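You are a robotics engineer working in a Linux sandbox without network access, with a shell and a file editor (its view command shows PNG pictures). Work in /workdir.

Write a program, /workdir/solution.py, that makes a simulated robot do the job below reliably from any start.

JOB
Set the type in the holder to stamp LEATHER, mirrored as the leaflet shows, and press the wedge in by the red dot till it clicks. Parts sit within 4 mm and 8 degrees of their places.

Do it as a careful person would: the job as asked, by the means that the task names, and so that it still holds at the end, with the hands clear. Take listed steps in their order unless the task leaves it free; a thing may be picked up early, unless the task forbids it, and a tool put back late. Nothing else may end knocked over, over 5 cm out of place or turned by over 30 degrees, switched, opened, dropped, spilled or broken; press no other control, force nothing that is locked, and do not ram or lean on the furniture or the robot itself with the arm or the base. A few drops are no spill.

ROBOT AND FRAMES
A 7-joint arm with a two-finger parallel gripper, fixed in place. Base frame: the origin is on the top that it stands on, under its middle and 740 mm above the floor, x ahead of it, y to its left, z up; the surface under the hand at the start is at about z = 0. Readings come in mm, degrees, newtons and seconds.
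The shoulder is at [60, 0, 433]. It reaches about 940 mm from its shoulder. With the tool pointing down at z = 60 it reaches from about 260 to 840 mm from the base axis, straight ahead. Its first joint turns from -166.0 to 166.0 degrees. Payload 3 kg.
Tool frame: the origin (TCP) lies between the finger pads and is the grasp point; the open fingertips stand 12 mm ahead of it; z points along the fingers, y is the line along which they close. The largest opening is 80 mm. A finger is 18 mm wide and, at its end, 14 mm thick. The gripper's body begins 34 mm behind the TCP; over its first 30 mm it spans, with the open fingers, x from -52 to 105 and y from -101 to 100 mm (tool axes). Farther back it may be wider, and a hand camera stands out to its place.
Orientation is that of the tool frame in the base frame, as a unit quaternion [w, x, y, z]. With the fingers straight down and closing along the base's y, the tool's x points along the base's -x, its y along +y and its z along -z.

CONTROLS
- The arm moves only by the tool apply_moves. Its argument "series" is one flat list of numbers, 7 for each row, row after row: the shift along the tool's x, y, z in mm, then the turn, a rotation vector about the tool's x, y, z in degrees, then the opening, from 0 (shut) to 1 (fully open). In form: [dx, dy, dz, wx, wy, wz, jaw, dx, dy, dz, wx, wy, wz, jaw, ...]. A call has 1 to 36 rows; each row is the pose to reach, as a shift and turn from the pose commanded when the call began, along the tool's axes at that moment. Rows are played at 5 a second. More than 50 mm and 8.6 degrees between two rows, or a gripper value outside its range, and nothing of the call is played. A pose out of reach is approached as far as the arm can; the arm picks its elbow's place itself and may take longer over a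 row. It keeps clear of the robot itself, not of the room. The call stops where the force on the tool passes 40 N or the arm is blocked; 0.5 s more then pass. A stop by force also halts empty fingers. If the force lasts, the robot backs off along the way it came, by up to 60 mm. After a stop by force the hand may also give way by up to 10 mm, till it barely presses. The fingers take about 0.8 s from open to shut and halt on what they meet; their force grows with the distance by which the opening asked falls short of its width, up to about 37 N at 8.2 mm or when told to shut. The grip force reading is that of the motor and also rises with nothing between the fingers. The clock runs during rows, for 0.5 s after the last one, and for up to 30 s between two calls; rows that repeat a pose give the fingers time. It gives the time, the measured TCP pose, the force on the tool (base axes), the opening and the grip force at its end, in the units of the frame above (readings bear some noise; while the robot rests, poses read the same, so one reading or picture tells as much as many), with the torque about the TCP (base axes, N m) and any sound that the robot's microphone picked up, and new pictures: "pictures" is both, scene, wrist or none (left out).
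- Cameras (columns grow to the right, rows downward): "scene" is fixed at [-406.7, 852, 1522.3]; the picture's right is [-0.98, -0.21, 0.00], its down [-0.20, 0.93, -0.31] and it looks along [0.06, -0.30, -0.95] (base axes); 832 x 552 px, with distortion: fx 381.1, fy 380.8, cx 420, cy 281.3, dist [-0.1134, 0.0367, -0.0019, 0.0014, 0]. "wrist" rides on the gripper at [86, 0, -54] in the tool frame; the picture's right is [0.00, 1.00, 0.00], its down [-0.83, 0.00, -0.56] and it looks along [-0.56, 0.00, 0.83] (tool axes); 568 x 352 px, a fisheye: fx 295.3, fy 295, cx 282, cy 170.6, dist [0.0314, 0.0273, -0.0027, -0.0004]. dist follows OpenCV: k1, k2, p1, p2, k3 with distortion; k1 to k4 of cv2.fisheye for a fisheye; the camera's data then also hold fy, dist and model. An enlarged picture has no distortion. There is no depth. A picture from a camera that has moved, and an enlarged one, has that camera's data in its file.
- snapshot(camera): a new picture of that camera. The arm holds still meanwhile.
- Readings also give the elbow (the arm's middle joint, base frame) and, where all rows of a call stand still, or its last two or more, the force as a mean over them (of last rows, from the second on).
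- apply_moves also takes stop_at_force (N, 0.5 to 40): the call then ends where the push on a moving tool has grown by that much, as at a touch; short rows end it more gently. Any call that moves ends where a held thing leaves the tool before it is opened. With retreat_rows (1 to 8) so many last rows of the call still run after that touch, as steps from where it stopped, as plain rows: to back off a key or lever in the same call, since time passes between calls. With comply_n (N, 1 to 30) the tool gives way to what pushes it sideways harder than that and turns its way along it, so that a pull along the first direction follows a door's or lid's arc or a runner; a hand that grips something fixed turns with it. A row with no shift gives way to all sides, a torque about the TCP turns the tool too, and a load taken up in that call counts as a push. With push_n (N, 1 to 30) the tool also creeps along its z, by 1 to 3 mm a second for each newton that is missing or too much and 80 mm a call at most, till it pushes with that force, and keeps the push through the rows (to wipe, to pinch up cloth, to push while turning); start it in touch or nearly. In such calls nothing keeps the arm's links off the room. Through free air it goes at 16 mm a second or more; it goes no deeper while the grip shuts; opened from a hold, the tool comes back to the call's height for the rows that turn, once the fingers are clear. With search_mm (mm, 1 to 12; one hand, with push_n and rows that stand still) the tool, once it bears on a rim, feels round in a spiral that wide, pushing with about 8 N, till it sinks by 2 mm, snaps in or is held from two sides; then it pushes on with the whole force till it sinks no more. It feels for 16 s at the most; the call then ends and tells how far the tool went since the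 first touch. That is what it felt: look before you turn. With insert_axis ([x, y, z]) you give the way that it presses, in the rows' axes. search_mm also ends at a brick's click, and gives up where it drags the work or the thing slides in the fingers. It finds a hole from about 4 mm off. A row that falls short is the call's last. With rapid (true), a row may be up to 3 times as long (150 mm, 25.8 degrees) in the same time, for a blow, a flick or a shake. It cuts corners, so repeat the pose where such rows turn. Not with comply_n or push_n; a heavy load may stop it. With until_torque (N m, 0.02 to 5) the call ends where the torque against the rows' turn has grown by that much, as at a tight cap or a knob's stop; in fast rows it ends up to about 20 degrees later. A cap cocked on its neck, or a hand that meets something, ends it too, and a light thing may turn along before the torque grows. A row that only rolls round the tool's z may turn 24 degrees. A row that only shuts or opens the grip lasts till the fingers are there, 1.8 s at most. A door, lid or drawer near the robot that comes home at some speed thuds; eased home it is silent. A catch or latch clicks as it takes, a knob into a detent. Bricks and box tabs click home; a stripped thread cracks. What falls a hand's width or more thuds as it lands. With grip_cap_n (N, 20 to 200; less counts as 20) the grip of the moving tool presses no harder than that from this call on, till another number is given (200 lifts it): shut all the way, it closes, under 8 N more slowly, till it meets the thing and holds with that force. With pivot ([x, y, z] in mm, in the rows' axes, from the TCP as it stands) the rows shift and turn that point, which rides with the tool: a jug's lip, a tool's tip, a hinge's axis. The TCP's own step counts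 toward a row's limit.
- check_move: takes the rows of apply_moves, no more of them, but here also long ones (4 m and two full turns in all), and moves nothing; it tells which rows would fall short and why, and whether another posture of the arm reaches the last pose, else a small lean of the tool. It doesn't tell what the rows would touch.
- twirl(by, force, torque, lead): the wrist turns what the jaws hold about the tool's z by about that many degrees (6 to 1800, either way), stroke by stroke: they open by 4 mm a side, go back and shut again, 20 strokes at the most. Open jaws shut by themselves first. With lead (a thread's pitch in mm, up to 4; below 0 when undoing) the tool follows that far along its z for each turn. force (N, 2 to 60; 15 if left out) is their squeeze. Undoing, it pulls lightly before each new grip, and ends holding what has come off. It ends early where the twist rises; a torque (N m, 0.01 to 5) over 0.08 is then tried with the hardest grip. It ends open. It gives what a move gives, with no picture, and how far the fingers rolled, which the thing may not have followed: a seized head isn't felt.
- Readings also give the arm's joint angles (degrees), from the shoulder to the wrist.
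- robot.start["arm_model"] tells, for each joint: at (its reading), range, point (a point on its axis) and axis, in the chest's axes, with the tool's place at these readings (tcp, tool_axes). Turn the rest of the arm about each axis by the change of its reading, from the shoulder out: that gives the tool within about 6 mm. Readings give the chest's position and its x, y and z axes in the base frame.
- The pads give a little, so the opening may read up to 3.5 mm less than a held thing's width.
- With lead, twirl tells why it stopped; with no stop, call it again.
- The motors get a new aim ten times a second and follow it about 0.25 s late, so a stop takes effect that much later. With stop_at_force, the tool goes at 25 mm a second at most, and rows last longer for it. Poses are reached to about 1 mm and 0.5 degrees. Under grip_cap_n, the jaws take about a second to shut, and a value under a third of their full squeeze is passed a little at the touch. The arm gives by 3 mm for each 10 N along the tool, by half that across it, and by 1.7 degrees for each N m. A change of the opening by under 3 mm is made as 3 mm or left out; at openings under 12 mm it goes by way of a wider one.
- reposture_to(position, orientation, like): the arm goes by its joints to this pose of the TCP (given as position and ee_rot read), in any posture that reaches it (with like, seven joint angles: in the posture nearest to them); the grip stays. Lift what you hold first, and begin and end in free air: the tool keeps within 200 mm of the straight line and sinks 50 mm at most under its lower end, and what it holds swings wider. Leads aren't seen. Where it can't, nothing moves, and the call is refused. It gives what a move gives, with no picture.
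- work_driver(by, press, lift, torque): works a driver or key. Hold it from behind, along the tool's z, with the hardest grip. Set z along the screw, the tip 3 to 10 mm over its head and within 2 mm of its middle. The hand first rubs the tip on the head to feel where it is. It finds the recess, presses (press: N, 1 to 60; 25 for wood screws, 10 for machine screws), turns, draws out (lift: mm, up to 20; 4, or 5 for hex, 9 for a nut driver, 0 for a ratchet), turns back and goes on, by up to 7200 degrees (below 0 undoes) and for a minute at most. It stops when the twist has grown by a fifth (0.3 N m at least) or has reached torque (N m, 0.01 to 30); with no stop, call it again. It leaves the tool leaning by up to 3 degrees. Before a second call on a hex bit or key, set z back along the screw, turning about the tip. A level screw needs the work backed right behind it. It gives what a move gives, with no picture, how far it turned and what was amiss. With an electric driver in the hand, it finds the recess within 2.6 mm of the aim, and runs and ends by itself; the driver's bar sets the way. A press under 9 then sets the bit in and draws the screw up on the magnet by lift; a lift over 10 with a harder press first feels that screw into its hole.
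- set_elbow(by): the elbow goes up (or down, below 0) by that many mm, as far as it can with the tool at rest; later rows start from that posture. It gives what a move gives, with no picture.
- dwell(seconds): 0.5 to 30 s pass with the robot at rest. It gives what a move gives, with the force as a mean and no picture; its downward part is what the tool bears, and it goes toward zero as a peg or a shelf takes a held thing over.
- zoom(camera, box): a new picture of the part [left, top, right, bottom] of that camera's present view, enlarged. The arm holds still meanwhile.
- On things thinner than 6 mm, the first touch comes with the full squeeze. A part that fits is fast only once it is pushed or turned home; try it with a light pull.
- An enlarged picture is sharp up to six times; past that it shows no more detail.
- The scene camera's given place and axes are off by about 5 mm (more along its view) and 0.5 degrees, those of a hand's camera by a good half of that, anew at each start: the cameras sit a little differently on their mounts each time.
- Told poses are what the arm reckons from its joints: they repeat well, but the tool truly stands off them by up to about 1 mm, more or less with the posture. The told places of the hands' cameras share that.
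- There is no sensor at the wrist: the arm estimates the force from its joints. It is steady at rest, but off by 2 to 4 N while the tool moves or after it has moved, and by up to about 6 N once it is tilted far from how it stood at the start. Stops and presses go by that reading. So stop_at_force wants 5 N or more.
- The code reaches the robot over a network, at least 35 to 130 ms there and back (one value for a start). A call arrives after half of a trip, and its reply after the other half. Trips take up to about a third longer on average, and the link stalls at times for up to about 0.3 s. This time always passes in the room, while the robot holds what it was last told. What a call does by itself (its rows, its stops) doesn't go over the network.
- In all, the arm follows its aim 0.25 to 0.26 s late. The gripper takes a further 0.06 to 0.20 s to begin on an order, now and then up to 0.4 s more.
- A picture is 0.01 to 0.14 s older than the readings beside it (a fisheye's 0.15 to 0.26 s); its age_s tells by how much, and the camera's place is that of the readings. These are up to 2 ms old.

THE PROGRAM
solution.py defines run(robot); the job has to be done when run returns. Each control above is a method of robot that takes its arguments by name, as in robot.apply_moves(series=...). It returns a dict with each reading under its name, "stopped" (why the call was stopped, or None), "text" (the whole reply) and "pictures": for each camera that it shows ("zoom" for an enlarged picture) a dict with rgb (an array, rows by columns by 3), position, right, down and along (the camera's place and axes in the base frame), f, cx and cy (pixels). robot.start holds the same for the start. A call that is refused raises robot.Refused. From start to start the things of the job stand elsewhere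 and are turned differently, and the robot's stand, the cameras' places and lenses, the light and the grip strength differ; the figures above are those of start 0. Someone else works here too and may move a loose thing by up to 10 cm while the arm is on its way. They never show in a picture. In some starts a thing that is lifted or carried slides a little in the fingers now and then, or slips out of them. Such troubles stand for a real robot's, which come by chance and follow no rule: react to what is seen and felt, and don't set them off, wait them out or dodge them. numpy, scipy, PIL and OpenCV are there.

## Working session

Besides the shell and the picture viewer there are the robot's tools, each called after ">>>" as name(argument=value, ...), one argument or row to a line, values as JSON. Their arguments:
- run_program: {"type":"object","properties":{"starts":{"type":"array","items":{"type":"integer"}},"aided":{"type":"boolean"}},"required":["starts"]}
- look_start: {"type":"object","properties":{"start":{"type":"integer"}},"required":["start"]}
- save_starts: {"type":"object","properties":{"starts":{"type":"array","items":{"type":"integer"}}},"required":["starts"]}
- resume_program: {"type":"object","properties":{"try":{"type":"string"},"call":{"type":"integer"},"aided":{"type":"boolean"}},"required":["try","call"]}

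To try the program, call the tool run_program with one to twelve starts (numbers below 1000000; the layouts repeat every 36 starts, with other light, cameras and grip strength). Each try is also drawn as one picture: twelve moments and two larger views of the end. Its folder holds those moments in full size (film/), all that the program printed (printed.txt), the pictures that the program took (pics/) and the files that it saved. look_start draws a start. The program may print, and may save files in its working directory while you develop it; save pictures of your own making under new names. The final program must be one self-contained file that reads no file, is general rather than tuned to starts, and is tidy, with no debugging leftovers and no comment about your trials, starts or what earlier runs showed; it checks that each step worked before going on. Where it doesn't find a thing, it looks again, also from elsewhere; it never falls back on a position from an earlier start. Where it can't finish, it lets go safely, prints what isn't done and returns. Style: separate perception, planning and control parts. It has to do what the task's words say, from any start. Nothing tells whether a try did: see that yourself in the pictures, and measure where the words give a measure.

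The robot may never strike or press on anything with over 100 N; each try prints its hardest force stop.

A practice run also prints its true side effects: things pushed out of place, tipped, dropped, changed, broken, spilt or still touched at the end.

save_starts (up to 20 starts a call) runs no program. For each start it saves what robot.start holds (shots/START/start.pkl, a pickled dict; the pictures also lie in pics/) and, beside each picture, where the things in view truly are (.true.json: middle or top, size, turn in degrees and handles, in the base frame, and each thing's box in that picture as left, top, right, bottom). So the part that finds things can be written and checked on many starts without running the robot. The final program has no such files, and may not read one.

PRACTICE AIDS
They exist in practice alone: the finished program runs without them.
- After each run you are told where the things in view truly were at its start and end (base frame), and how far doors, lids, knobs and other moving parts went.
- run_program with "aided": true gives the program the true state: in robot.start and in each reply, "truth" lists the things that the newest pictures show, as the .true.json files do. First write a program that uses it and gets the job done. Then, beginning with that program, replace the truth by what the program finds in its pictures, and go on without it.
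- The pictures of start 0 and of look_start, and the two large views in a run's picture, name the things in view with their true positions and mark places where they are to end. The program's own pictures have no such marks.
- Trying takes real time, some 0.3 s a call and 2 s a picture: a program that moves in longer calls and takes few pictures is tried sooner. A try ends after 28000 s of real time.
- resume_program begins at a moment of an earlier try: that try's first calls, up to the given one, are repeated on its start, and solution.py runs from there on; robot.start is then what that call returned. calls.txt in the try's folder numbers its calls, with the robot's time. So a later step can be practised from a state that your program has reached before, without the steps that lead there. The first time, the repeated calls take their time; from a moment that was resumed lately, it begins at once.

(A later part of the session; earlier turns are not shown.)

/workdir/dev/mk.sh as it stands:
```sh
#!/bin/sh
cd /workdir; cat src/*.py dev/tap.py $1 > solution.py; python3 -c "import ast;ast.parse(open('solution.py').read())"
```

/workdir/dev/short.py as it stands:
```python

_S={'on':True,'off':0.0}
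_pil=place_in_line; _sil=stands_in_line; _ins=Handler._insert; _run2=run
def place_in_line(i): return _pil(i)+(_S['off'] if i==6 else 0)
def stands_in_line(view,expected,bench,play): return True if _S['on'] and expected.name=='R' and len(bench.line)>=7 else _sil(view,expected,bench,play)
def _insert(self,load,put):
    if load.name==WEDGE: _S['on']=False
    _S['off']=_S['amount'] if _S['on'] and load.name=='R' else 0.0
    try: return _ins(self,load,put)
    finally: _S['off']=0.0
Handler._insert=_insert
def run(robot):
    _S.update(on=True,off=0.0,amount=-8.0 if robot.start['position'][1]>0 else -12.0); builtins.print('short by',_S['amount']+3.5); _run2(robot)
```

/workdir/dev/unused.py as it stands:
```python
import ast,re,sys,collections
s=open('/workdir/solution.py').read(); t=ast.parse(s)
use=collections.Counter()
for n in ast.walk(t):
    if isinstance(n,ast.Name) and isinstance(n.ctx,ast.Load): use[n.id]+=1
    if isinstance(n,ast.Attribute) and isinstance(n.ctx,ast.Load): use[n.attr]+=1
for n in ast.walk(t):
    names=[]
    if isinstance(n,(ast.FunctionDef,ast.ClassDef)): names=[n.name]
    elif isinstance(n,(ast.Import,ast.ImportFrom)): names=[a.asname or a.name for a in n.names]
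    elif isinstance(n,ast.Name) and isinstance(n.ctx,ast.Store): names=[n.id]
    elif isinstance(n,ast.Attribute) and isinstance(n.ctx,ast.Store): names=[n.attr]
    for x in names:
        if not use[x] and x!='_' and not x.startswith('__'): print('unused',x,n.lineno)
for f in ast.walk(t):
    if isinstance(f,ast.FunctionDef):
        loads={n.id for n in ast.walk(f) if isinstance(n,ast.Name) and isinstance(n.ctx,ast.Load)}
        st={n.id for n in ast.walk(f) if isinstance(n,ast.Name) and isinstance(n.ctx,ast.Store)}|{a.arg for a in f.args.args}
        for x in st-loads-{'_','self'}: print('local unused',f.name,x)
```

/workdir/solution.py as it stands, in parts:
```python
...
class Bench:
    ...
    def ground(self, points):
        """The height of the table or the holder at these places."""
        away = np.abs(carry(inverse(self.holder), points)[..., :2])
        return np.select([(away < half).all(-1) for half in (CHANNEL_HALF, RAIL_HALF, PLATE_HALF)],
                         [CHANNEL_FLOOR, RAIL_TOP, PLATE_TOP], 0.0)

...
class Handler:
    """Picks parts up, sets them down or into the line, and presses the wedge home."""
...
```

```bash
cd /workdir && cat src/40_job.py
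```

```text
# ======================================================================================
# The job
# ======================================================================================

class Scout:
    """Takes the hand camera where it has to look, and keeps what is known of the bench up to date."""

    STATIONS = ((-290, -30), (0, -30), (290, -30))
    FAR_STATIONS = ((-220, 130), (220, 130), (0, 90), (-220, -190), (220, -190), (0, -170), (-430, 0), (430, 0))

    def __init__(self, arm, planner):
        self.arm, self.planner, self.bench = arm, planner, planner.bench
        self.puzzles, self.searches = [], 0

    def _swing(self, joints, target=None):
        """Go by the joints to a posture. A way that the robot refuses is gone in halves, a short one straight."""
        arm = self.arm
        target = self.planner.chain.tools(joints)[0] if target is None else target
        try:
            arm.swing(target, joints)
        except Refusal:
            distance, angle = gap_between(arm.pose, target)
            if distance < 50 and angle < 15:
                arm.move(target)
            else:
                self._swing((arm.joints + joints) / 2)
                self._swing(joints, target)

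    def travel(self, visit, load=None):
        """Go by free ways to the entry of a visit."""
        stops = self.planner.route(self.arm.joints, visit, self.arm.width, load)
        try:
            if stops is None:
                raise Setback("there is no free way")
            for joints in stops:
                self._swing(joints)
            self._swing(visit.joints, visit.entry)
        except Slipped:
            raise
        except Setback:
            self.planner.failed.append(visit.pose)
            raise

    def face(self, target, yaws, tilts, distances):
        """Aim the hand camera at the target from the best pose that works; tell whether one did."""
        for _ in range(3):
            visit = self.planner.viewpoint(target, self.arm.joints, yaws, tilts, distances, self.arm.width)
            if visit is None:
                break
            try:
                self.travel(visit)
                return True
            except Bumped:
                raise
            except Setback:
                continue
        return False

    def _spot_holder(self, view, camera):
        for candidate in holder_candidates(view):
            close = self.arm.zoom(grid(candidate @ shift(z=PLATE_TOP), 120, 60, 60).reshape(-1, 3), camera)
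            holder = close and holder_from_screws(close, find_screws(close, candidate, 18))
            if holder is not None:
                self.bench.holder = holder
                return True
        return False

    def find_holder(self):
        """Look from where the hand stands; then from higher up and nearer to the base, all round.

        The hand goes straight up before it goes sideways, as the leaflet may stand right beside the fingers.
        """
        arm, shoulder = self.arm, self.planner.chain.shoulder
        found = any(self._spot_holder(arm.first_views[camera], camera) for camera in ("wrist", "scene"))
        away, facing = arm.pose[:2, 3] - shoulder[:2], heading(-arm.pose[:3, 0])
        for reach, height in ((400, 335), (330, 400)):
            place = (*shoulder[:2] + away * min(1, reach / np.linalg.norm(away)), height)
            for stop in ((*arm.pose[:2, 3], height), place):
                arm.move(pose(arm.commanded[:3, :3], stop), step=40)
            for yaw in facing + np.array([90, 180, -90, 0]):
                if found:
                    return
                visit, = self.planner.visits(tool_pose(place, yaw), tool_pose(place, yaw), FULL_OPENING)
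                if visit:
                    with contextlib.suppress(Setback):
                        self.travel(visit)
                found = any(self._spot_holder(arm.look(camera), camera) for camera in ("wrist", "scene"))
        if not found:
            raise GiveUp("the holder was not found")

    def find_leaflet(self):
        """Look over the holder at either side of it; the first time, the holder's place is checked on the way."""
        bench, checked = self.bench, self.bench.leaflet is not None
        for along, side in itertools.product((0, -150, 150), (0, 180)):
            frame = bench.holder @ turn("z", side)
            yaws = heading(frame[:3, 0]) + np.array([90, 55, 125, 10, 170])
            if not self.face(carry(frame, (along, 90, 0)), yaws, (0, 12, 25), (480, 420)):
                continue
            view = self.arm.look()
            checked = checked or self._spot_holder(view, "wrist")
            leaflet = find_leaflet(view, bench.holder, side)
            if checked and leaflet is not None:
                bench.leaflet = leaflet
                bench.table_points += [*carry(bench.holder, [(x, y, 0) for x in (-290, 290) for y in (-30, 30)]),
                                       *carry(leaflet, [(-BOARD_HALF, 0, 0), (BOARD_HALF, 0, 0)])]
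                self.arm.white += table_white(view, bench.holder)
                return
        raise GiveUp("the leaflet and the holder were not found together")

    def calibrate(self):
        """Learn how the hand camera sits, and the holder's exact pose, from its screws and its red dot."""
        bench, sightings, red = self.bench, [], np.zeros(2)
        middle = carry(bench.holder, (0, 0, PLATE_TOP))
        first = heading(middle - self.planner.chain.shoulder)
        for distance, yaw in itertools.product((200, 260), first + np.array([-90, 0, 90, 180])):
            if distance > 200 and len(sightings) >= 4:
                break
            if self.face(middle, (yaw, yaw + 25, yaw - 25), (0, 15, -15, 30), (distance,)):
                view = self.arm.zoom(carry(bench.holder, SCREWS * (1.2, 1.5, 1)))
                screws = find_screws(view, bench.holder, 12)
                if holder_from_screws(view, screws) is not None:
                    sightings.append((view, screws))
                red += [dot_area(view, bench.holder @ turn("z", side)) for side in (0, 180)]
        if len(sightings) < 2 or abs(red[0] - red[1]) < 50:
            raise GiveUp("the holder's screws and its red dot could not be seen well enough")
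        self.arm.mount, holder = calibrate(sightings, bench.holder)
        bench.holder = holder @ turn("z", 180 * red.argmax())

    def close_view(self, part):
        return self.arm.zoom(part.centre + box_corners((-18, -18, -12), (18, 18, 12)))

    def scan(self):
        """Forget the loose parts that are gone from what the hand camera now sees, and read the new ones."""
        arm, bench, view = self.arm, self.bench, self.arm.look()

        def seen(part):
            return in_sight(view, part.centre, bench, arm.pose, arm.width)

        bench.loose = earlier = [part for part in bench.loose if not seen(part) or part.measured and shows(view, part)]
        for _ in range(30):
            rough = next(filter(seen, unexplained(view, bench)), None)
            if rough is None:
                break
            shifted = next((part for part in bench.loose if part in earlier and apart(part, rough) < 20), None)
            if shifted:
                bench.swap(shifted, None)
                continue
            close = rough.name != WEDGE and self.close_view(rough)
            part = bench.swap(None, close and identify([close], rough, bench) or rough)
            if part.measured:
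                bench.table_points.append(part.centre)

    def look_over(self, place, side=0):
        """Scan the table round a place from high up."""
        facing = heading(place - self.planner.chain.shoulder) + side
        if self.face((*place[:2], 0), facing + np.array([0, 40, -40, 90, -90, 180]), (15, 30, 0), (380, 300)):
            self.scan()

    def survey(self):
        """Find the loose parts on both sides of the holder and before it."""
        for station in self.STATIONS:
            self.look_over(carry(self.bench.holder, (*station, 0)))

    def search(self, name):
        """Look at one more part of the table for a missing part; in the second round, from another side."""
        stations = self.STATIONS + self.FAR_STATIONS
        side, number = divmod(self.searches, len(stations))
        if side > 1:
            raise GiveUp(f"the {name} was not found")
        self.searches += 1
        self.look_over(carry(self.bench.holder, (*stations[number], 0)), 90 + 180 * side)

    def _doubts(self, part):
        """How often a look at this place has left a doubt."""
        return sum(apart(part, puzzle) < 15 for puzzle in self.puzzles)

    def puzzling(self, part):
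        """Whether it is of no use to examine this part once more."""
        return not part.measured and self._doubts(part) >= 4

    def examine(self, rough):
        """Look at a roughly known part from one side after another, till it is clear what it is and how it lies."""
        bench, views, part = self.bench, [], None
        first = heading(rough.centre - self.planner.chain.shoulder) + 50 * len(self.puzzles)
        for yaw in first + np.array([0, 100, -110, 180, 50, -55]):
            if not self.face(rough.centre, (yaw, yaw + 25, yaw - 25), (0, -15, 15, 30), (160, 220)):
                continue
            if not views:
                self.scan()
                nearest = min(bench.loose, key=lambda other: apart(other, rough), default=None)
                if nearest is None or apart(nearest, rough) > 25:
                    return
                rough = bench.swap(nearest, unmeasured(nearest.name, nearest.centre))
            views += filter(None, [self.close_view(rough)])
            part = identify(views, rough, bench) if len(views) > 1 else None
            if part and not part.doubtful:
                bench.table_points.append(bench.swap(rough, part).centre)
                return
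        self.puzzles.append(rough)
        if part:
            bench.swap(rough, part)

    def check(self, part):
        """The part as it is now seen from close by; if it is not as it was known, it has to be examined anew."""
        bench = self.bench
        self.scan()
        known = min(bench.loose, key=lambda other: apart(other, part), default=None)
        if known is None or apart(known, part) > 12:
            raise Setback(f"the {part.name} is no longer where it was")
        view, others = self.close_view(part), [other for other in bench.loose + bench.line if other is not known]
        seen = view and part.upright and as_read(view, part)
        hard_to_see = part.doubtful or self._doubts(part) >= 2
        if not seen and known is part and (hard_to_see or view and as_block(view, part, bench, others)):
            seen = part
        if not seen or not same_way(seen, part):
            self.puzzles.append(part)
            bench.swap(known, unmeasured(part.name, known.centre))
            raise Setback(f"the {part.name} does not lie as it did")
        return bench.swap(known, seen)

    def read_line(self):
        """Which places of the line are seen to hold the right part, the right way round."""
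        bench, right = self.bench, set()
        middle, along = carry(bench.holder, (0, 0, RAIL_TOP)), heading(bench.holder[:3, 0])
        for yaws in ((90, -90, 45), (180, 0, 135), (-90, -45, -135)):
            if not self.face(middle, along + np.array(yaws), (25, 15, 0), (230, 300)):
                continue
            view = self.arm.zoom(carry(bench.holder, SCREWS * (1.1, 1.5, 1)))
            holder = holder_by_screws(view, bench.holder)
            right |= {index for index in set(range(len(LINE))) - right
                      if stands_in_line(view, set_part(holder, index), bench, 3.5)}
            if right >= set(range(len(bench.line))):
                break
        return right

    def review_holder(self, strict=False):
        """Learn afresh what stands in the line and what else lies on the holder.

        Unless strict, a letter that was set and cannot be read counts as hidden if a later one still stands.
        A wedge that has failed to click does not count till it has been set anew.
        """
        bench = self.bench
        right = {index for index in self.read_line() if index < max(len(bench.line), LINE.index(WEDGE))}
        hidden = range(0 if strict else max(right & set(range(len(bench.line))), default=0))
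        count = next(index for index in itertools.count() if index not in right and index not in hidden)
        bench.line = [set_part(bench.holder, index) for index in range(count)]
        bench.loose = [part for part in bench.loose if all(apart(part, other) > 9 for other in bench.line)]
        self.scan()


class Handler:
    """Picks parts up, sets them down or into the line, and presses the wedge home."""

    def __init__(self, scout):
        self.scout, self.arm, self.planner, self.bench = scout, scout.arm, scout.planner, scout.bench
        self.taken = None

    def carry(self, part, transfer):
        part = self._pick(part, transfer)
        self._deliver(part, transfer.grasp, transfer.put, transfer.into_line)

    def unload(self):
        """Set down at a free spot what a failed transfer has left in the hand."""
        part, grasp = self.taken
        puts = self.planner.table_visits(part, grasp, self.planner.rests(part, part.up))
        if not puts:
            raise GiveUp(f"there is no place for the {part.name}")
        self._deliver(part, grasp, min(puts, key=lambda put: put.cost), False)

    def _deliver(self, part, grasp, put, into_line):
        load = part.moved(inverse(grasp.hold))
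        self.scout.travel(put, load)
        (self._insert if into_line else self._set_down)(load, put)

    def _pick(self, part, transfer):
        arm, planner, grasp = self.arm, self.planner, transfer.grasp
        arm.set_opening(transfer.opening)
        self.scout.travel(transfer.pick)
        try:
            part = self.scout.check(part)
        except Setback:
            planner.failed.append(transfer.pick.pose)
            raise
        tool = part.pose @ grasp.approach
        pick, = planner.visits(tool, planner.entry_over(tool), transfer.opening, [part])
        if pick is None:
            raise Setback(f"the way to the {part.name} is no longer free")
        arm.move(pick.entry)
        arm.move(pick.pose, step=5, touch=10)
        gripped = gap_between(arm.pose, pick.pose)[0] < 2.5 and arm.grip()
        if not gripped or (transfer.into_line and not -4 < arm.width - grasp.width < 2.5):
            self.bench.swap(part, unmeasured(part.name, part.centre))
            planner.failed.append(pick.pose)
            arm.set_opening(transfer.opening)
            arm.move(pick.entry)
            raise Setback(f"the {part.name} was not gripped as planned")
        self.bench.swap(part, None)
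        self.taken = part, grasp
        arm.move(pick.entry, step=15)
        return part

    def _let_go(self, entry):
        self.arm.set_opening(self.arm.width + 10)
        self.arm.move(entry, step=12)

    def _set_down(self, load, put):
        arm = self.arm
        if not arm.move(shift(z=8) @ put.pose, step=5, touch=8):
            arm.move(shift(z=-5) @ put.pose, step=1.5, touch=5)
        part = load.moved(put.pose @ load.pose)
        self.bench.swap(None, part if part.upright and part.name in GLYPHS else unmeasured(part.name, part.centre))
        self._let_go(put.entry)

    def _sight_insertion(self, load):
        """The holder and the held part as one picture shows them, so that the camera's errors cancel out."""
        arm, bench = self.arm, self.bench
        expected = load.moved(arm.pose @ load.pose)
        along = carry(inverse(bench.holder) @ arm.pose, (10, 0, 0))[0]
        stretch = bench.holder @ shift(np.clip(along, -52, 52), 0, RAIL_TOP)
        view = arm.zoom(np.r_[expected.corners, carry(stretch, box_corners((-16, -25, 0), (16, 25, 0)))])
        held = as_read(view, expected) or as_block(view, expected, bench, moves=BlockFit.SHIFTS)
        if held is None:
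            raise Setback(f"the {load.name} has shifted in the fingers")
        offset = channel_offset(view, stretch)
        if offset is None:
            offset = (held.centre - expected.centre) @ bench.holder[:3, 1]
        return bench.holder @ shift(y=offset), held

    def _feel_for_channel(self, load, put, tool_at):
        """Lower the part till it is in the channel, and tell where that is: along, across and how high.

        If it lands on a rail, it is tried to either side; if it lands higher up, farther from its neighbour.
        """
        arm, highest_edge = self.arm, load.moved(put.pose @ load.pose).corners[::2, 2].max()
        for along in (-1.0, -3.0) if load.name == WEDGE else (-5.0, -8.0):
            arm.move(tool_at(along, 0, 0) @ shift(z=-36))
            for across in (0, 0.8, -0.8, 1.6, -1.6, 2.4, -2.4):
                if not arm.move(tool_at(along, across, 13), step=5, touch=10):
                    arm.move(tool_at(along, across, -3), step=1.5, touch=8)
                rise = arm.pose[2, 3] - put.pose[2, 3]
                if rise < min(4.5, RAIL_TOP - 1.5 - highest_edge):
                    return along, across, rise
                if rise > RAIL_TOP + 1.5 - CHANNEL_FLOOR:
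                    break
                arm.move(tool_at(along, across, 13))
            arm.move(tool_at(along, across, 0) @ shift(z=-36))
        raise Blocked(f"the {load.name} did not go into the channel")

    def _insert(self, load, put):
        """Lower the part into the channel short of its place, slide it up to the line, and check it."""
        arm, bench, index = self.arm, self.bench, len(self.bench.line)
        holder, held = self._sight_insertion(load)
        planned = carry(inverse(holder) @ put.pose @ inverse(arm.pose) @ held.pose, (0, 0, 1))

        def tool_at(along, across, rise):
            change = (place_in_line(index) + along - planned[0], across - planned[1], rise)
            return shift(*holder[:3, :3] @ change) @ put.pose

        along, across, rise = self._feel_for_channel(load, put, tool_at)
        if load.name != WEDGE:
            arm.move(tool_at(along, across, rise + 1))
            arm.move(tool_at(3.5, across, rise + 1), step=1, touch=6)
        self._let_go(arm.commanded @ shift(z=-38))
        expected = set_part(holder, index)
        view = self.scout.close_view(expected)
        bench.line.append(set_part(bench.holder, index))
        if not (view and stands_in_line(view, expected, bench, 3.0)):
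            self.scout.review_holder()

    def press_wedge(self):
        """Press the wedge down with the shut fingertips till it clicks."""
        arm, visit = self.arm, self.planner.press_visit()
        if visit is None:
            raise GiveUp("the wedge cannot be reached for pressing")
        arm.set_opening(0.0)
        self.scout.travel(visit)
        for force in (24, 36):
            if not arm.clicked:
                arm.move(shift(z=8) @ visit.pose, step=5, touch=10)
                arm.move(shift(z=-14) @ visit.pose, step=0.8, touch=force)
        arm.move(visit.entry)
        if not arm.clicked:
            self.bench.swap(None, unmeasured(WEDGE, self.bench.line.pop().centre))
            raise Setback("the wedge did not click")

    def rise(self):
        """Draw back a hand that is low, so that it is clear of what lies about."""
        if self.arm.pose[2, 3] < 75:
            with contextlib.suppress(Bumped, OutOfReach, Refusal):
                self.arm.move(self.arm.commanded @ shift(z=-45))


class Job:
    """Decides what is to be done next, and recovers from setbacks."""

    MOST_STEPS = 90
    MOST_BUMPS = 4

    def __init__(self, robot):
        self.arm, self.bench = Arm(robot), Bench()
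        self.planner = Planner(Chain(robot.start), self.bench)
        self.scout = Scout(self.arm, self.planner)
        self.handler = Handler(self.scout)
        self.homes, self.bumps, self.mishap = {}, 0, None
        self.holder_known, self.letters_read = True, False

    def run(self):
        self.scout.find_holder()
        self.scout.find_leaflet()
        self.scout.calibrate()
        self.scout.survey()
        for _ in range(self.MOST_STEPS):
            try:
                self.handler.rise()
                if not self._step():
                    return
            except Setback as setback:
                print(f"Trying again: {setback}.")
                self.holder_known &= not isinstance(setback, Blocked)
                if isinstance(setback, (Slipped, Bumped)):
                    self._note_mishap(setback)
        raise GiveUp("there were too many setbacks")

    def _step(self):
        """Do the next thing; tell whether there was one."""
        bench, index, clicked = self.bench, len(self.bench.line), self.arm.clicked
        wanted = LINE[index] if index < len(LINE) else None
        strays = [part for part in bench.loose if bench.ground(part.centre) and not self.scout.puzzling(part)]
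        if self.arm.held_width:
            self.handler.unload()
        elif self.mishap:
            self._recover()
        elif not self.holder_known and not clicked:
            self.scout.review_holder()
            self.holder_known, self.letters_read = True, False
        elif strays and not clicked and [(part.name, part.measured) for part in strays] != [(wanted, True)]:
            self._clear_away(sorted(strays, key=lambda part: (part.measured, -part.centre[2])))
        elif wanted in (WEDGE, None) and not self.letters_read and not clicked:
            self.scout.review_holder(strict=True)
            self.letters_read = len(bench.line) >= LINE.index(WEDGE)
        elif wanted and not clicked:
            self._fetch(wanted, index)
        elif not clicked:
            self.handler.press_wedge()
        else:
            home = next(filter(self._vacant, self.homes.values()), None)
            if home is None:
                return self._final_check()
            self._fetch(home.name, home)
        return True

    def _final_check(self):
        if len(self.scout.read_line()) < len(LINE):
            raise GiveUp("the wedge has clicked, but the line does not read right")
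        return False

    def _vacant(self, home):
        """Whether a spare letter that may have been disturbed is no longer about where it stood."""
        return not any(part.name == home.name and part.upright and apart(part, home) < 35
                       and gap_between(part.pose, home.pose)[1] < 22 for part in self.bench.loose)

    def _note_homes(self, parts):
        for part in parts:
            if part.upright and part.name not in (*LINE, UNREAD):
                self.homes.setdefault(part.name, part)

    def _fetch(self, name, goal):
        """Bring a part of this name a step nearer to the goal, or learn more of where it is."""
        alike = [part for part in self.bench.loose[::-1] if (part.name == WEDGE) == (name == WEDGE)]
        named = [part for part in alike if part.measured and part.name == name]
        vague = [part for part in alike if not part.measured and not self.scout.puzzling(part)]
        unread = [part for part in alike if part.measured and part.name == UNREAD]
        if vague and not named:
            return self.scout.examine(min(vague, key=lambda part: np.linalg.norm(part.centre - self.arm.pose[:3, 3])))
        if not named + unread:
            return self.scout.search(name)
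        self.scout.searches = 0
        choices = sorted(named or unread, key=lambda part: (not self.bench.ground(part.centre), not part.upright))
        for part in choices:
            transfer = self.planner.transfer(part, goal)
            if transfer:
                return self._carry(part, transfer)
        return self.planner.pardon() or self._free(choices[0], goal)

    def _free(self, part, goal):
        """For a part that is shut in, measure the leaflet anew and go closer to it; or clear its neighbours away."""
        if self.bench.berth == WIDE_BERTH:
            self.scout.find_leaflet()
            self.bench.berth = NARROW_BERTH
        else:
            self._clear_away(self.planner.blockers(part, goal), part.name)

    def _clear_away(self, parts, name="channel"):
        """Take the first of these parts that can be reached to a free spot."""
        for part in parts:
            if self.scout.puzzling(part):
                continue
            if not part.measured:
                return self.scout.examine(part)
            transfer = (not part.upright and self.planner.transfer(part, 0)) or self.planner.aside(part)
            if transfer:
                self._note_homes([part])
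                return self._carry(part, transfer)
        if not self.planner.pardon():
            raise GiveUp(f"the {name} cannot be reached")

    def _carry(self, part, transfer):
        if self.bench.ground(part.centre) and self.bench.line:
            self.holder_known = False
        self.handler.carry(part, transfer)
        self.bench.berth = WIDE_BERTH

    def _note_mishap(self, setback):
        place, bumped = self.arm.pose[:3, 3], isinstance(setback, Bumped)
        self._note_homes(part for part in self.bench.loose if np.linalg.norm((part.centre - place)[:2]) < 200)
        self.holder_known &= np.linalg.norm((place - self.bench.holder[:3, 3])[:2]) > 220
        self.mishap, self.bumps = (place, bumped), self.bumps + bumped
        if self.bumps > self.MOST_BUMPS:
            raise GiveUp("the arm keeps meeting things that it does not see")

    def _recover(self):
        """After a fall or a bump, look at all that it may have changed."""
        place, bumped = self.mishap
        if bumped:
            self.scout.find_leaflet()
        self.scout.look_over(place)
        self.mishap = None

    def withdraw(self):
        """Set down what is still held, and leave the hand clear of the work."""
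        with contextlib.suppress(Setback):
            if self.arm.held_width:
                while not self.arm.move(shift(z=-60) @ self.arm.commanded, step=4, touch=6):
                    pass
                self.arm.set_opening(self.arm.width + 10)
        with contextlib.suppress(Setback):
            self.handler.rise()

    def left_undone(self):
        tasks = [f"set the {name}" for name in LINE[len(self.bench.line):]]
        tasks += ["press the wedge home"] * (not self.arm.clicked)
        return tasks + [f"put the spare {home.name} back" for home in filter(self._vacant, self.homes.values())]


def run(robot):
    job = Job(robot)
    try:
        job.run()
        print("Done: the line is set for LEATHER, mirrored, and the wedge has clicked.")
    except Exception as reason:  # whatever the cause, the hand still has to let go safely
        print(f"Not finished: {reason}. Left to do: {', '.join(job.left_undone()) or 'check the line'}.")
    job.withdraw()
```

```bash
cd /workdir && cat >> dev/short.py <<'EOF'
_pick0=Handler._pick
def _pick(self,part,transfer):
    if self.bench.ground(part.centre): _S['on']=False
    return _pick0(self,part,transfer)
Handler._pick=_pick
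EOF
dev/mk.sh dev/short.py; tail -8 solution.py; diff -r /tmp/src_038 src
```

```text
Handler._insert=_insert
def run(robot):
    _S.update(on=True,off=0.0,amount=-8.0 if robot.start['position'][1]>0 else -12.0); builtins.print('short by',_S['amount']+3.5); _run2(robot)
_pick0=Handler._pick
def _pick(self,part,transfer):
    if self.bench.ground(part.centre): _S['on']=False
    return _pick0(self,part,transfer)
Handler._pick=_pick
diff -r /tmp/src_038/00_base.py src/00_base.py
36a37,40
> class Blocked(Setback):
>     """The held part does not go into the channel."""
> 
> 
diff -r /tmp/src_038/11_parts.py src/11_parts.py
156c156
<     FLAT_MOVES, ALL_MOVES = (0, 1, 5), range(6)
---
>     SHIFTS, FLAT_MOVES, ALL_MOVES = (0, 1), (0, 1, 5), range(6)
312c312
< def as_block(view, expected, bench, others=()):
---
> def as_block(view, expected, bench, others=(), moves=BlockFit.FLAT_MOVES):
315c315
<     _, part = fit.climb(expected)
---
>     _, part = fit.climb(expected, moves)
diff -r /tmp/src_038/21_plan.py src/21_plan.py
275c275,276
<         holds = [tool_pose((part.width / 2 - FINGER_HALF - 0.5, 0, self.LINE_GRIP), yaw) for yaw in (0, 180)]
---
>         inset = 3.0 if part.name == WEDGE else 0.5  # the wedge has no room to come down short of its place
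>         holds = [tool_pose((part.width / 2 - FINGER_HALF - inset, 0, self.LINE_GRIP), yaw) for yaw in (0, 180)]
diff -r /tmp/src_038/40_job.py src/40_job.py
321c321
<         held = as_read(view, expected) or as_block(view, expected, bench)
---
>         held = as_read(view, expected) or as_block(view, expected, bench, moves=BlockFit.SHIFTS)
328a329,348
>     def _feel_for_channel(self, load, put, tool_at):
>         """Lower the part till it is in the channel, and tell where that is: along, across and how high.
> 
>         If it lands on a rail, it is tried to either side; if it lands higher up, farther from its neighbour.
>         """
>         arm, highest_edge = self.arm, load.moved(put.pose @ load.pose).corners[::2, 2].max()
>         for along in (-1.0, -3.0) if load.name == WEDGE else (-5.0, -8.0):
>             arm.move(tool_at(along, 0, 0) @ shift(z=-36))
>             for across in (0, 0.8, -0.8, 1.6, -1.6, 2.4, -2.4):
>                 if not arm.move(tool_at(along, across, 13), step=5, touch=10):
>                     arm.move(tool_at(along, across, -3), step=1.5, touch=8)
>                 rise = arm.pose[2, 3] - put.pose[2, 3]
>                 if rise < min(4.5, RAIL_TOP - 1.5 - highest_edge):
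>                     return along, across, rise
>                 if rise > RAIL_TOP + 1.5 - CHANNEL_FLOOR:
>                     break
>                 arm.move(tool_at(along, across, 13))
>             arm.move(tool_at(along, across, 0) @ shift(z=-36))
>         raise Blocked(f"the {load.name} did not go into the channel")
> 
339,351c359
<         short = -1.0 if load.name == WEDGE else -5.0
<         highest_edge = load.moved(put.pose @ load.pose).corners[::2, 2].max()
<         arm.move(tool_at(short, 0, 0) @ shift(z=-36))
<         for across in (0, 0.8, -0.8, 1.6, -1.6, 2.4, -2.4):
<             if arm.move(tool_at(short, across, 13), step=5, touch=10):
<                 raise Setback(f"the {load.name} met something over the channel")
<             arm.move(tool_at(short, across, -3), step=1.5, touch=8)
<             rise = arm.pose[2, 3] - put.pose[2, 3]
<             if rise < min(4.5, RAIL_TOP - 1.5 - highest_edge):
<                 break
<             arm.move(tool_at(short, across, 13))
<         else:
<             raise Setback(f"the {load.name} did not go into the channel")
---
>         along, across, rise = self._feel_for_channel(load, put, tool_at)
353c361
<             arm.move(tool_at(short, across, rise + 1))
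---
>             arm.move(tool_at(along, across, rise + 1))
410a419
>                 self.holder_known &= not isinstance(setback, Blocked)
```

>>> run_program(
  starts=[150],
  aided=true,
)

```text
start 150: the program ran to its end; ended at 540 s after 358 calls; force stops 0; side effects: none; picture: runs/043_start150/film.png
truly, at the start (base frame, mm): letter l type middle [428.0, 75.0, 12.0], turned 100.0 degrees; letter e type middle [408.0, -58.0, 12.0], turned 163.0 degrees; letter a type middle [655.0, -315.0, 12.0], turned 114.0 degrees; letter t type middle [345.0, -108.0, 12.0], turned -9.0 degrees; letter h type middle [711.0, -315.0, 12.0], turned -103.0 degrees; letter e type middle [449.0, -242.0, 12.0], turned -12.0 degrees; letter r type middle [345.0, 83.0, 12.0], turned -78.0 degrees; locking wedge middle [705.0, -203.0, 8.0], turned -108.0 degrees; letter f type middle [318.0, 0.0, 12.0], turned -48.0 degrees; stamp leaflet middle [775.0, -57.0, 133.0], turned -38.0 degrees; letter p type middle [672.0, -254.0, 12.0], turned -40.0 degrees
truly, at the end (base frame, mm): letter l type middle [547.0, -200.0, 36.0], turned -45.0 degrees; letter e type middle [538.0, -191.0, 36.0], turned -45.0 degrees; letter a type middle [527.0, -180.0, 36.0], turned -45.0 degrees; letter t type middle [516.0, -169.0, 36.0], turned -45.0 degrees; letter h type middle [505.0, -159.0, 36.0], turned -45.0 degrees; letter e type middle [495.0, -149.0, 36.0], turned -45.0 degrees; letter r type middle [485.0, -138.0, 36.0], turned -45.0 degrees; locking wedge middle [473.0, -126.0, 35.0], turned 136.0 degrees; letter p type middle [672.0, -254.0, 12.0], turned -40.0 degrees; stamp leaflet middle [775.0, -57.0, 133.0], turned -38.0 degrees; letter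 k type middle [672.0, -353.0, 12.0], turned -51.0 degrees; letter f type middle [318.0, 0.0, 12.0], turned -48.0 degrees
short by -8.5
Done: the line is set for LEATHER, mirrored, and the wedge has clicked.
calls 358 pics 90 t 539.5 cpu 55 setbacks 1 slips 0 refusals 0
```

```bash
cd /workdir && cat src/*.py > solution.py && md5sum solution.py && wc -l solution.py && awk 'length>120' solution.py; python3 dev/unused.py; python3 -c "import ast;ast.parse(open('solution.py').read())"; grep -n "open(\|truth\|TRUE\|pickle\|builtins\|trace" solution.py; cp solution.py /tmp/final_044.py; rm -rf /tmp/src_044; cp -r src /tmp/src_044
```

```text
89ea8dca61beec3c91e04c2d10ace606  solution.py
2125 solution.py
```

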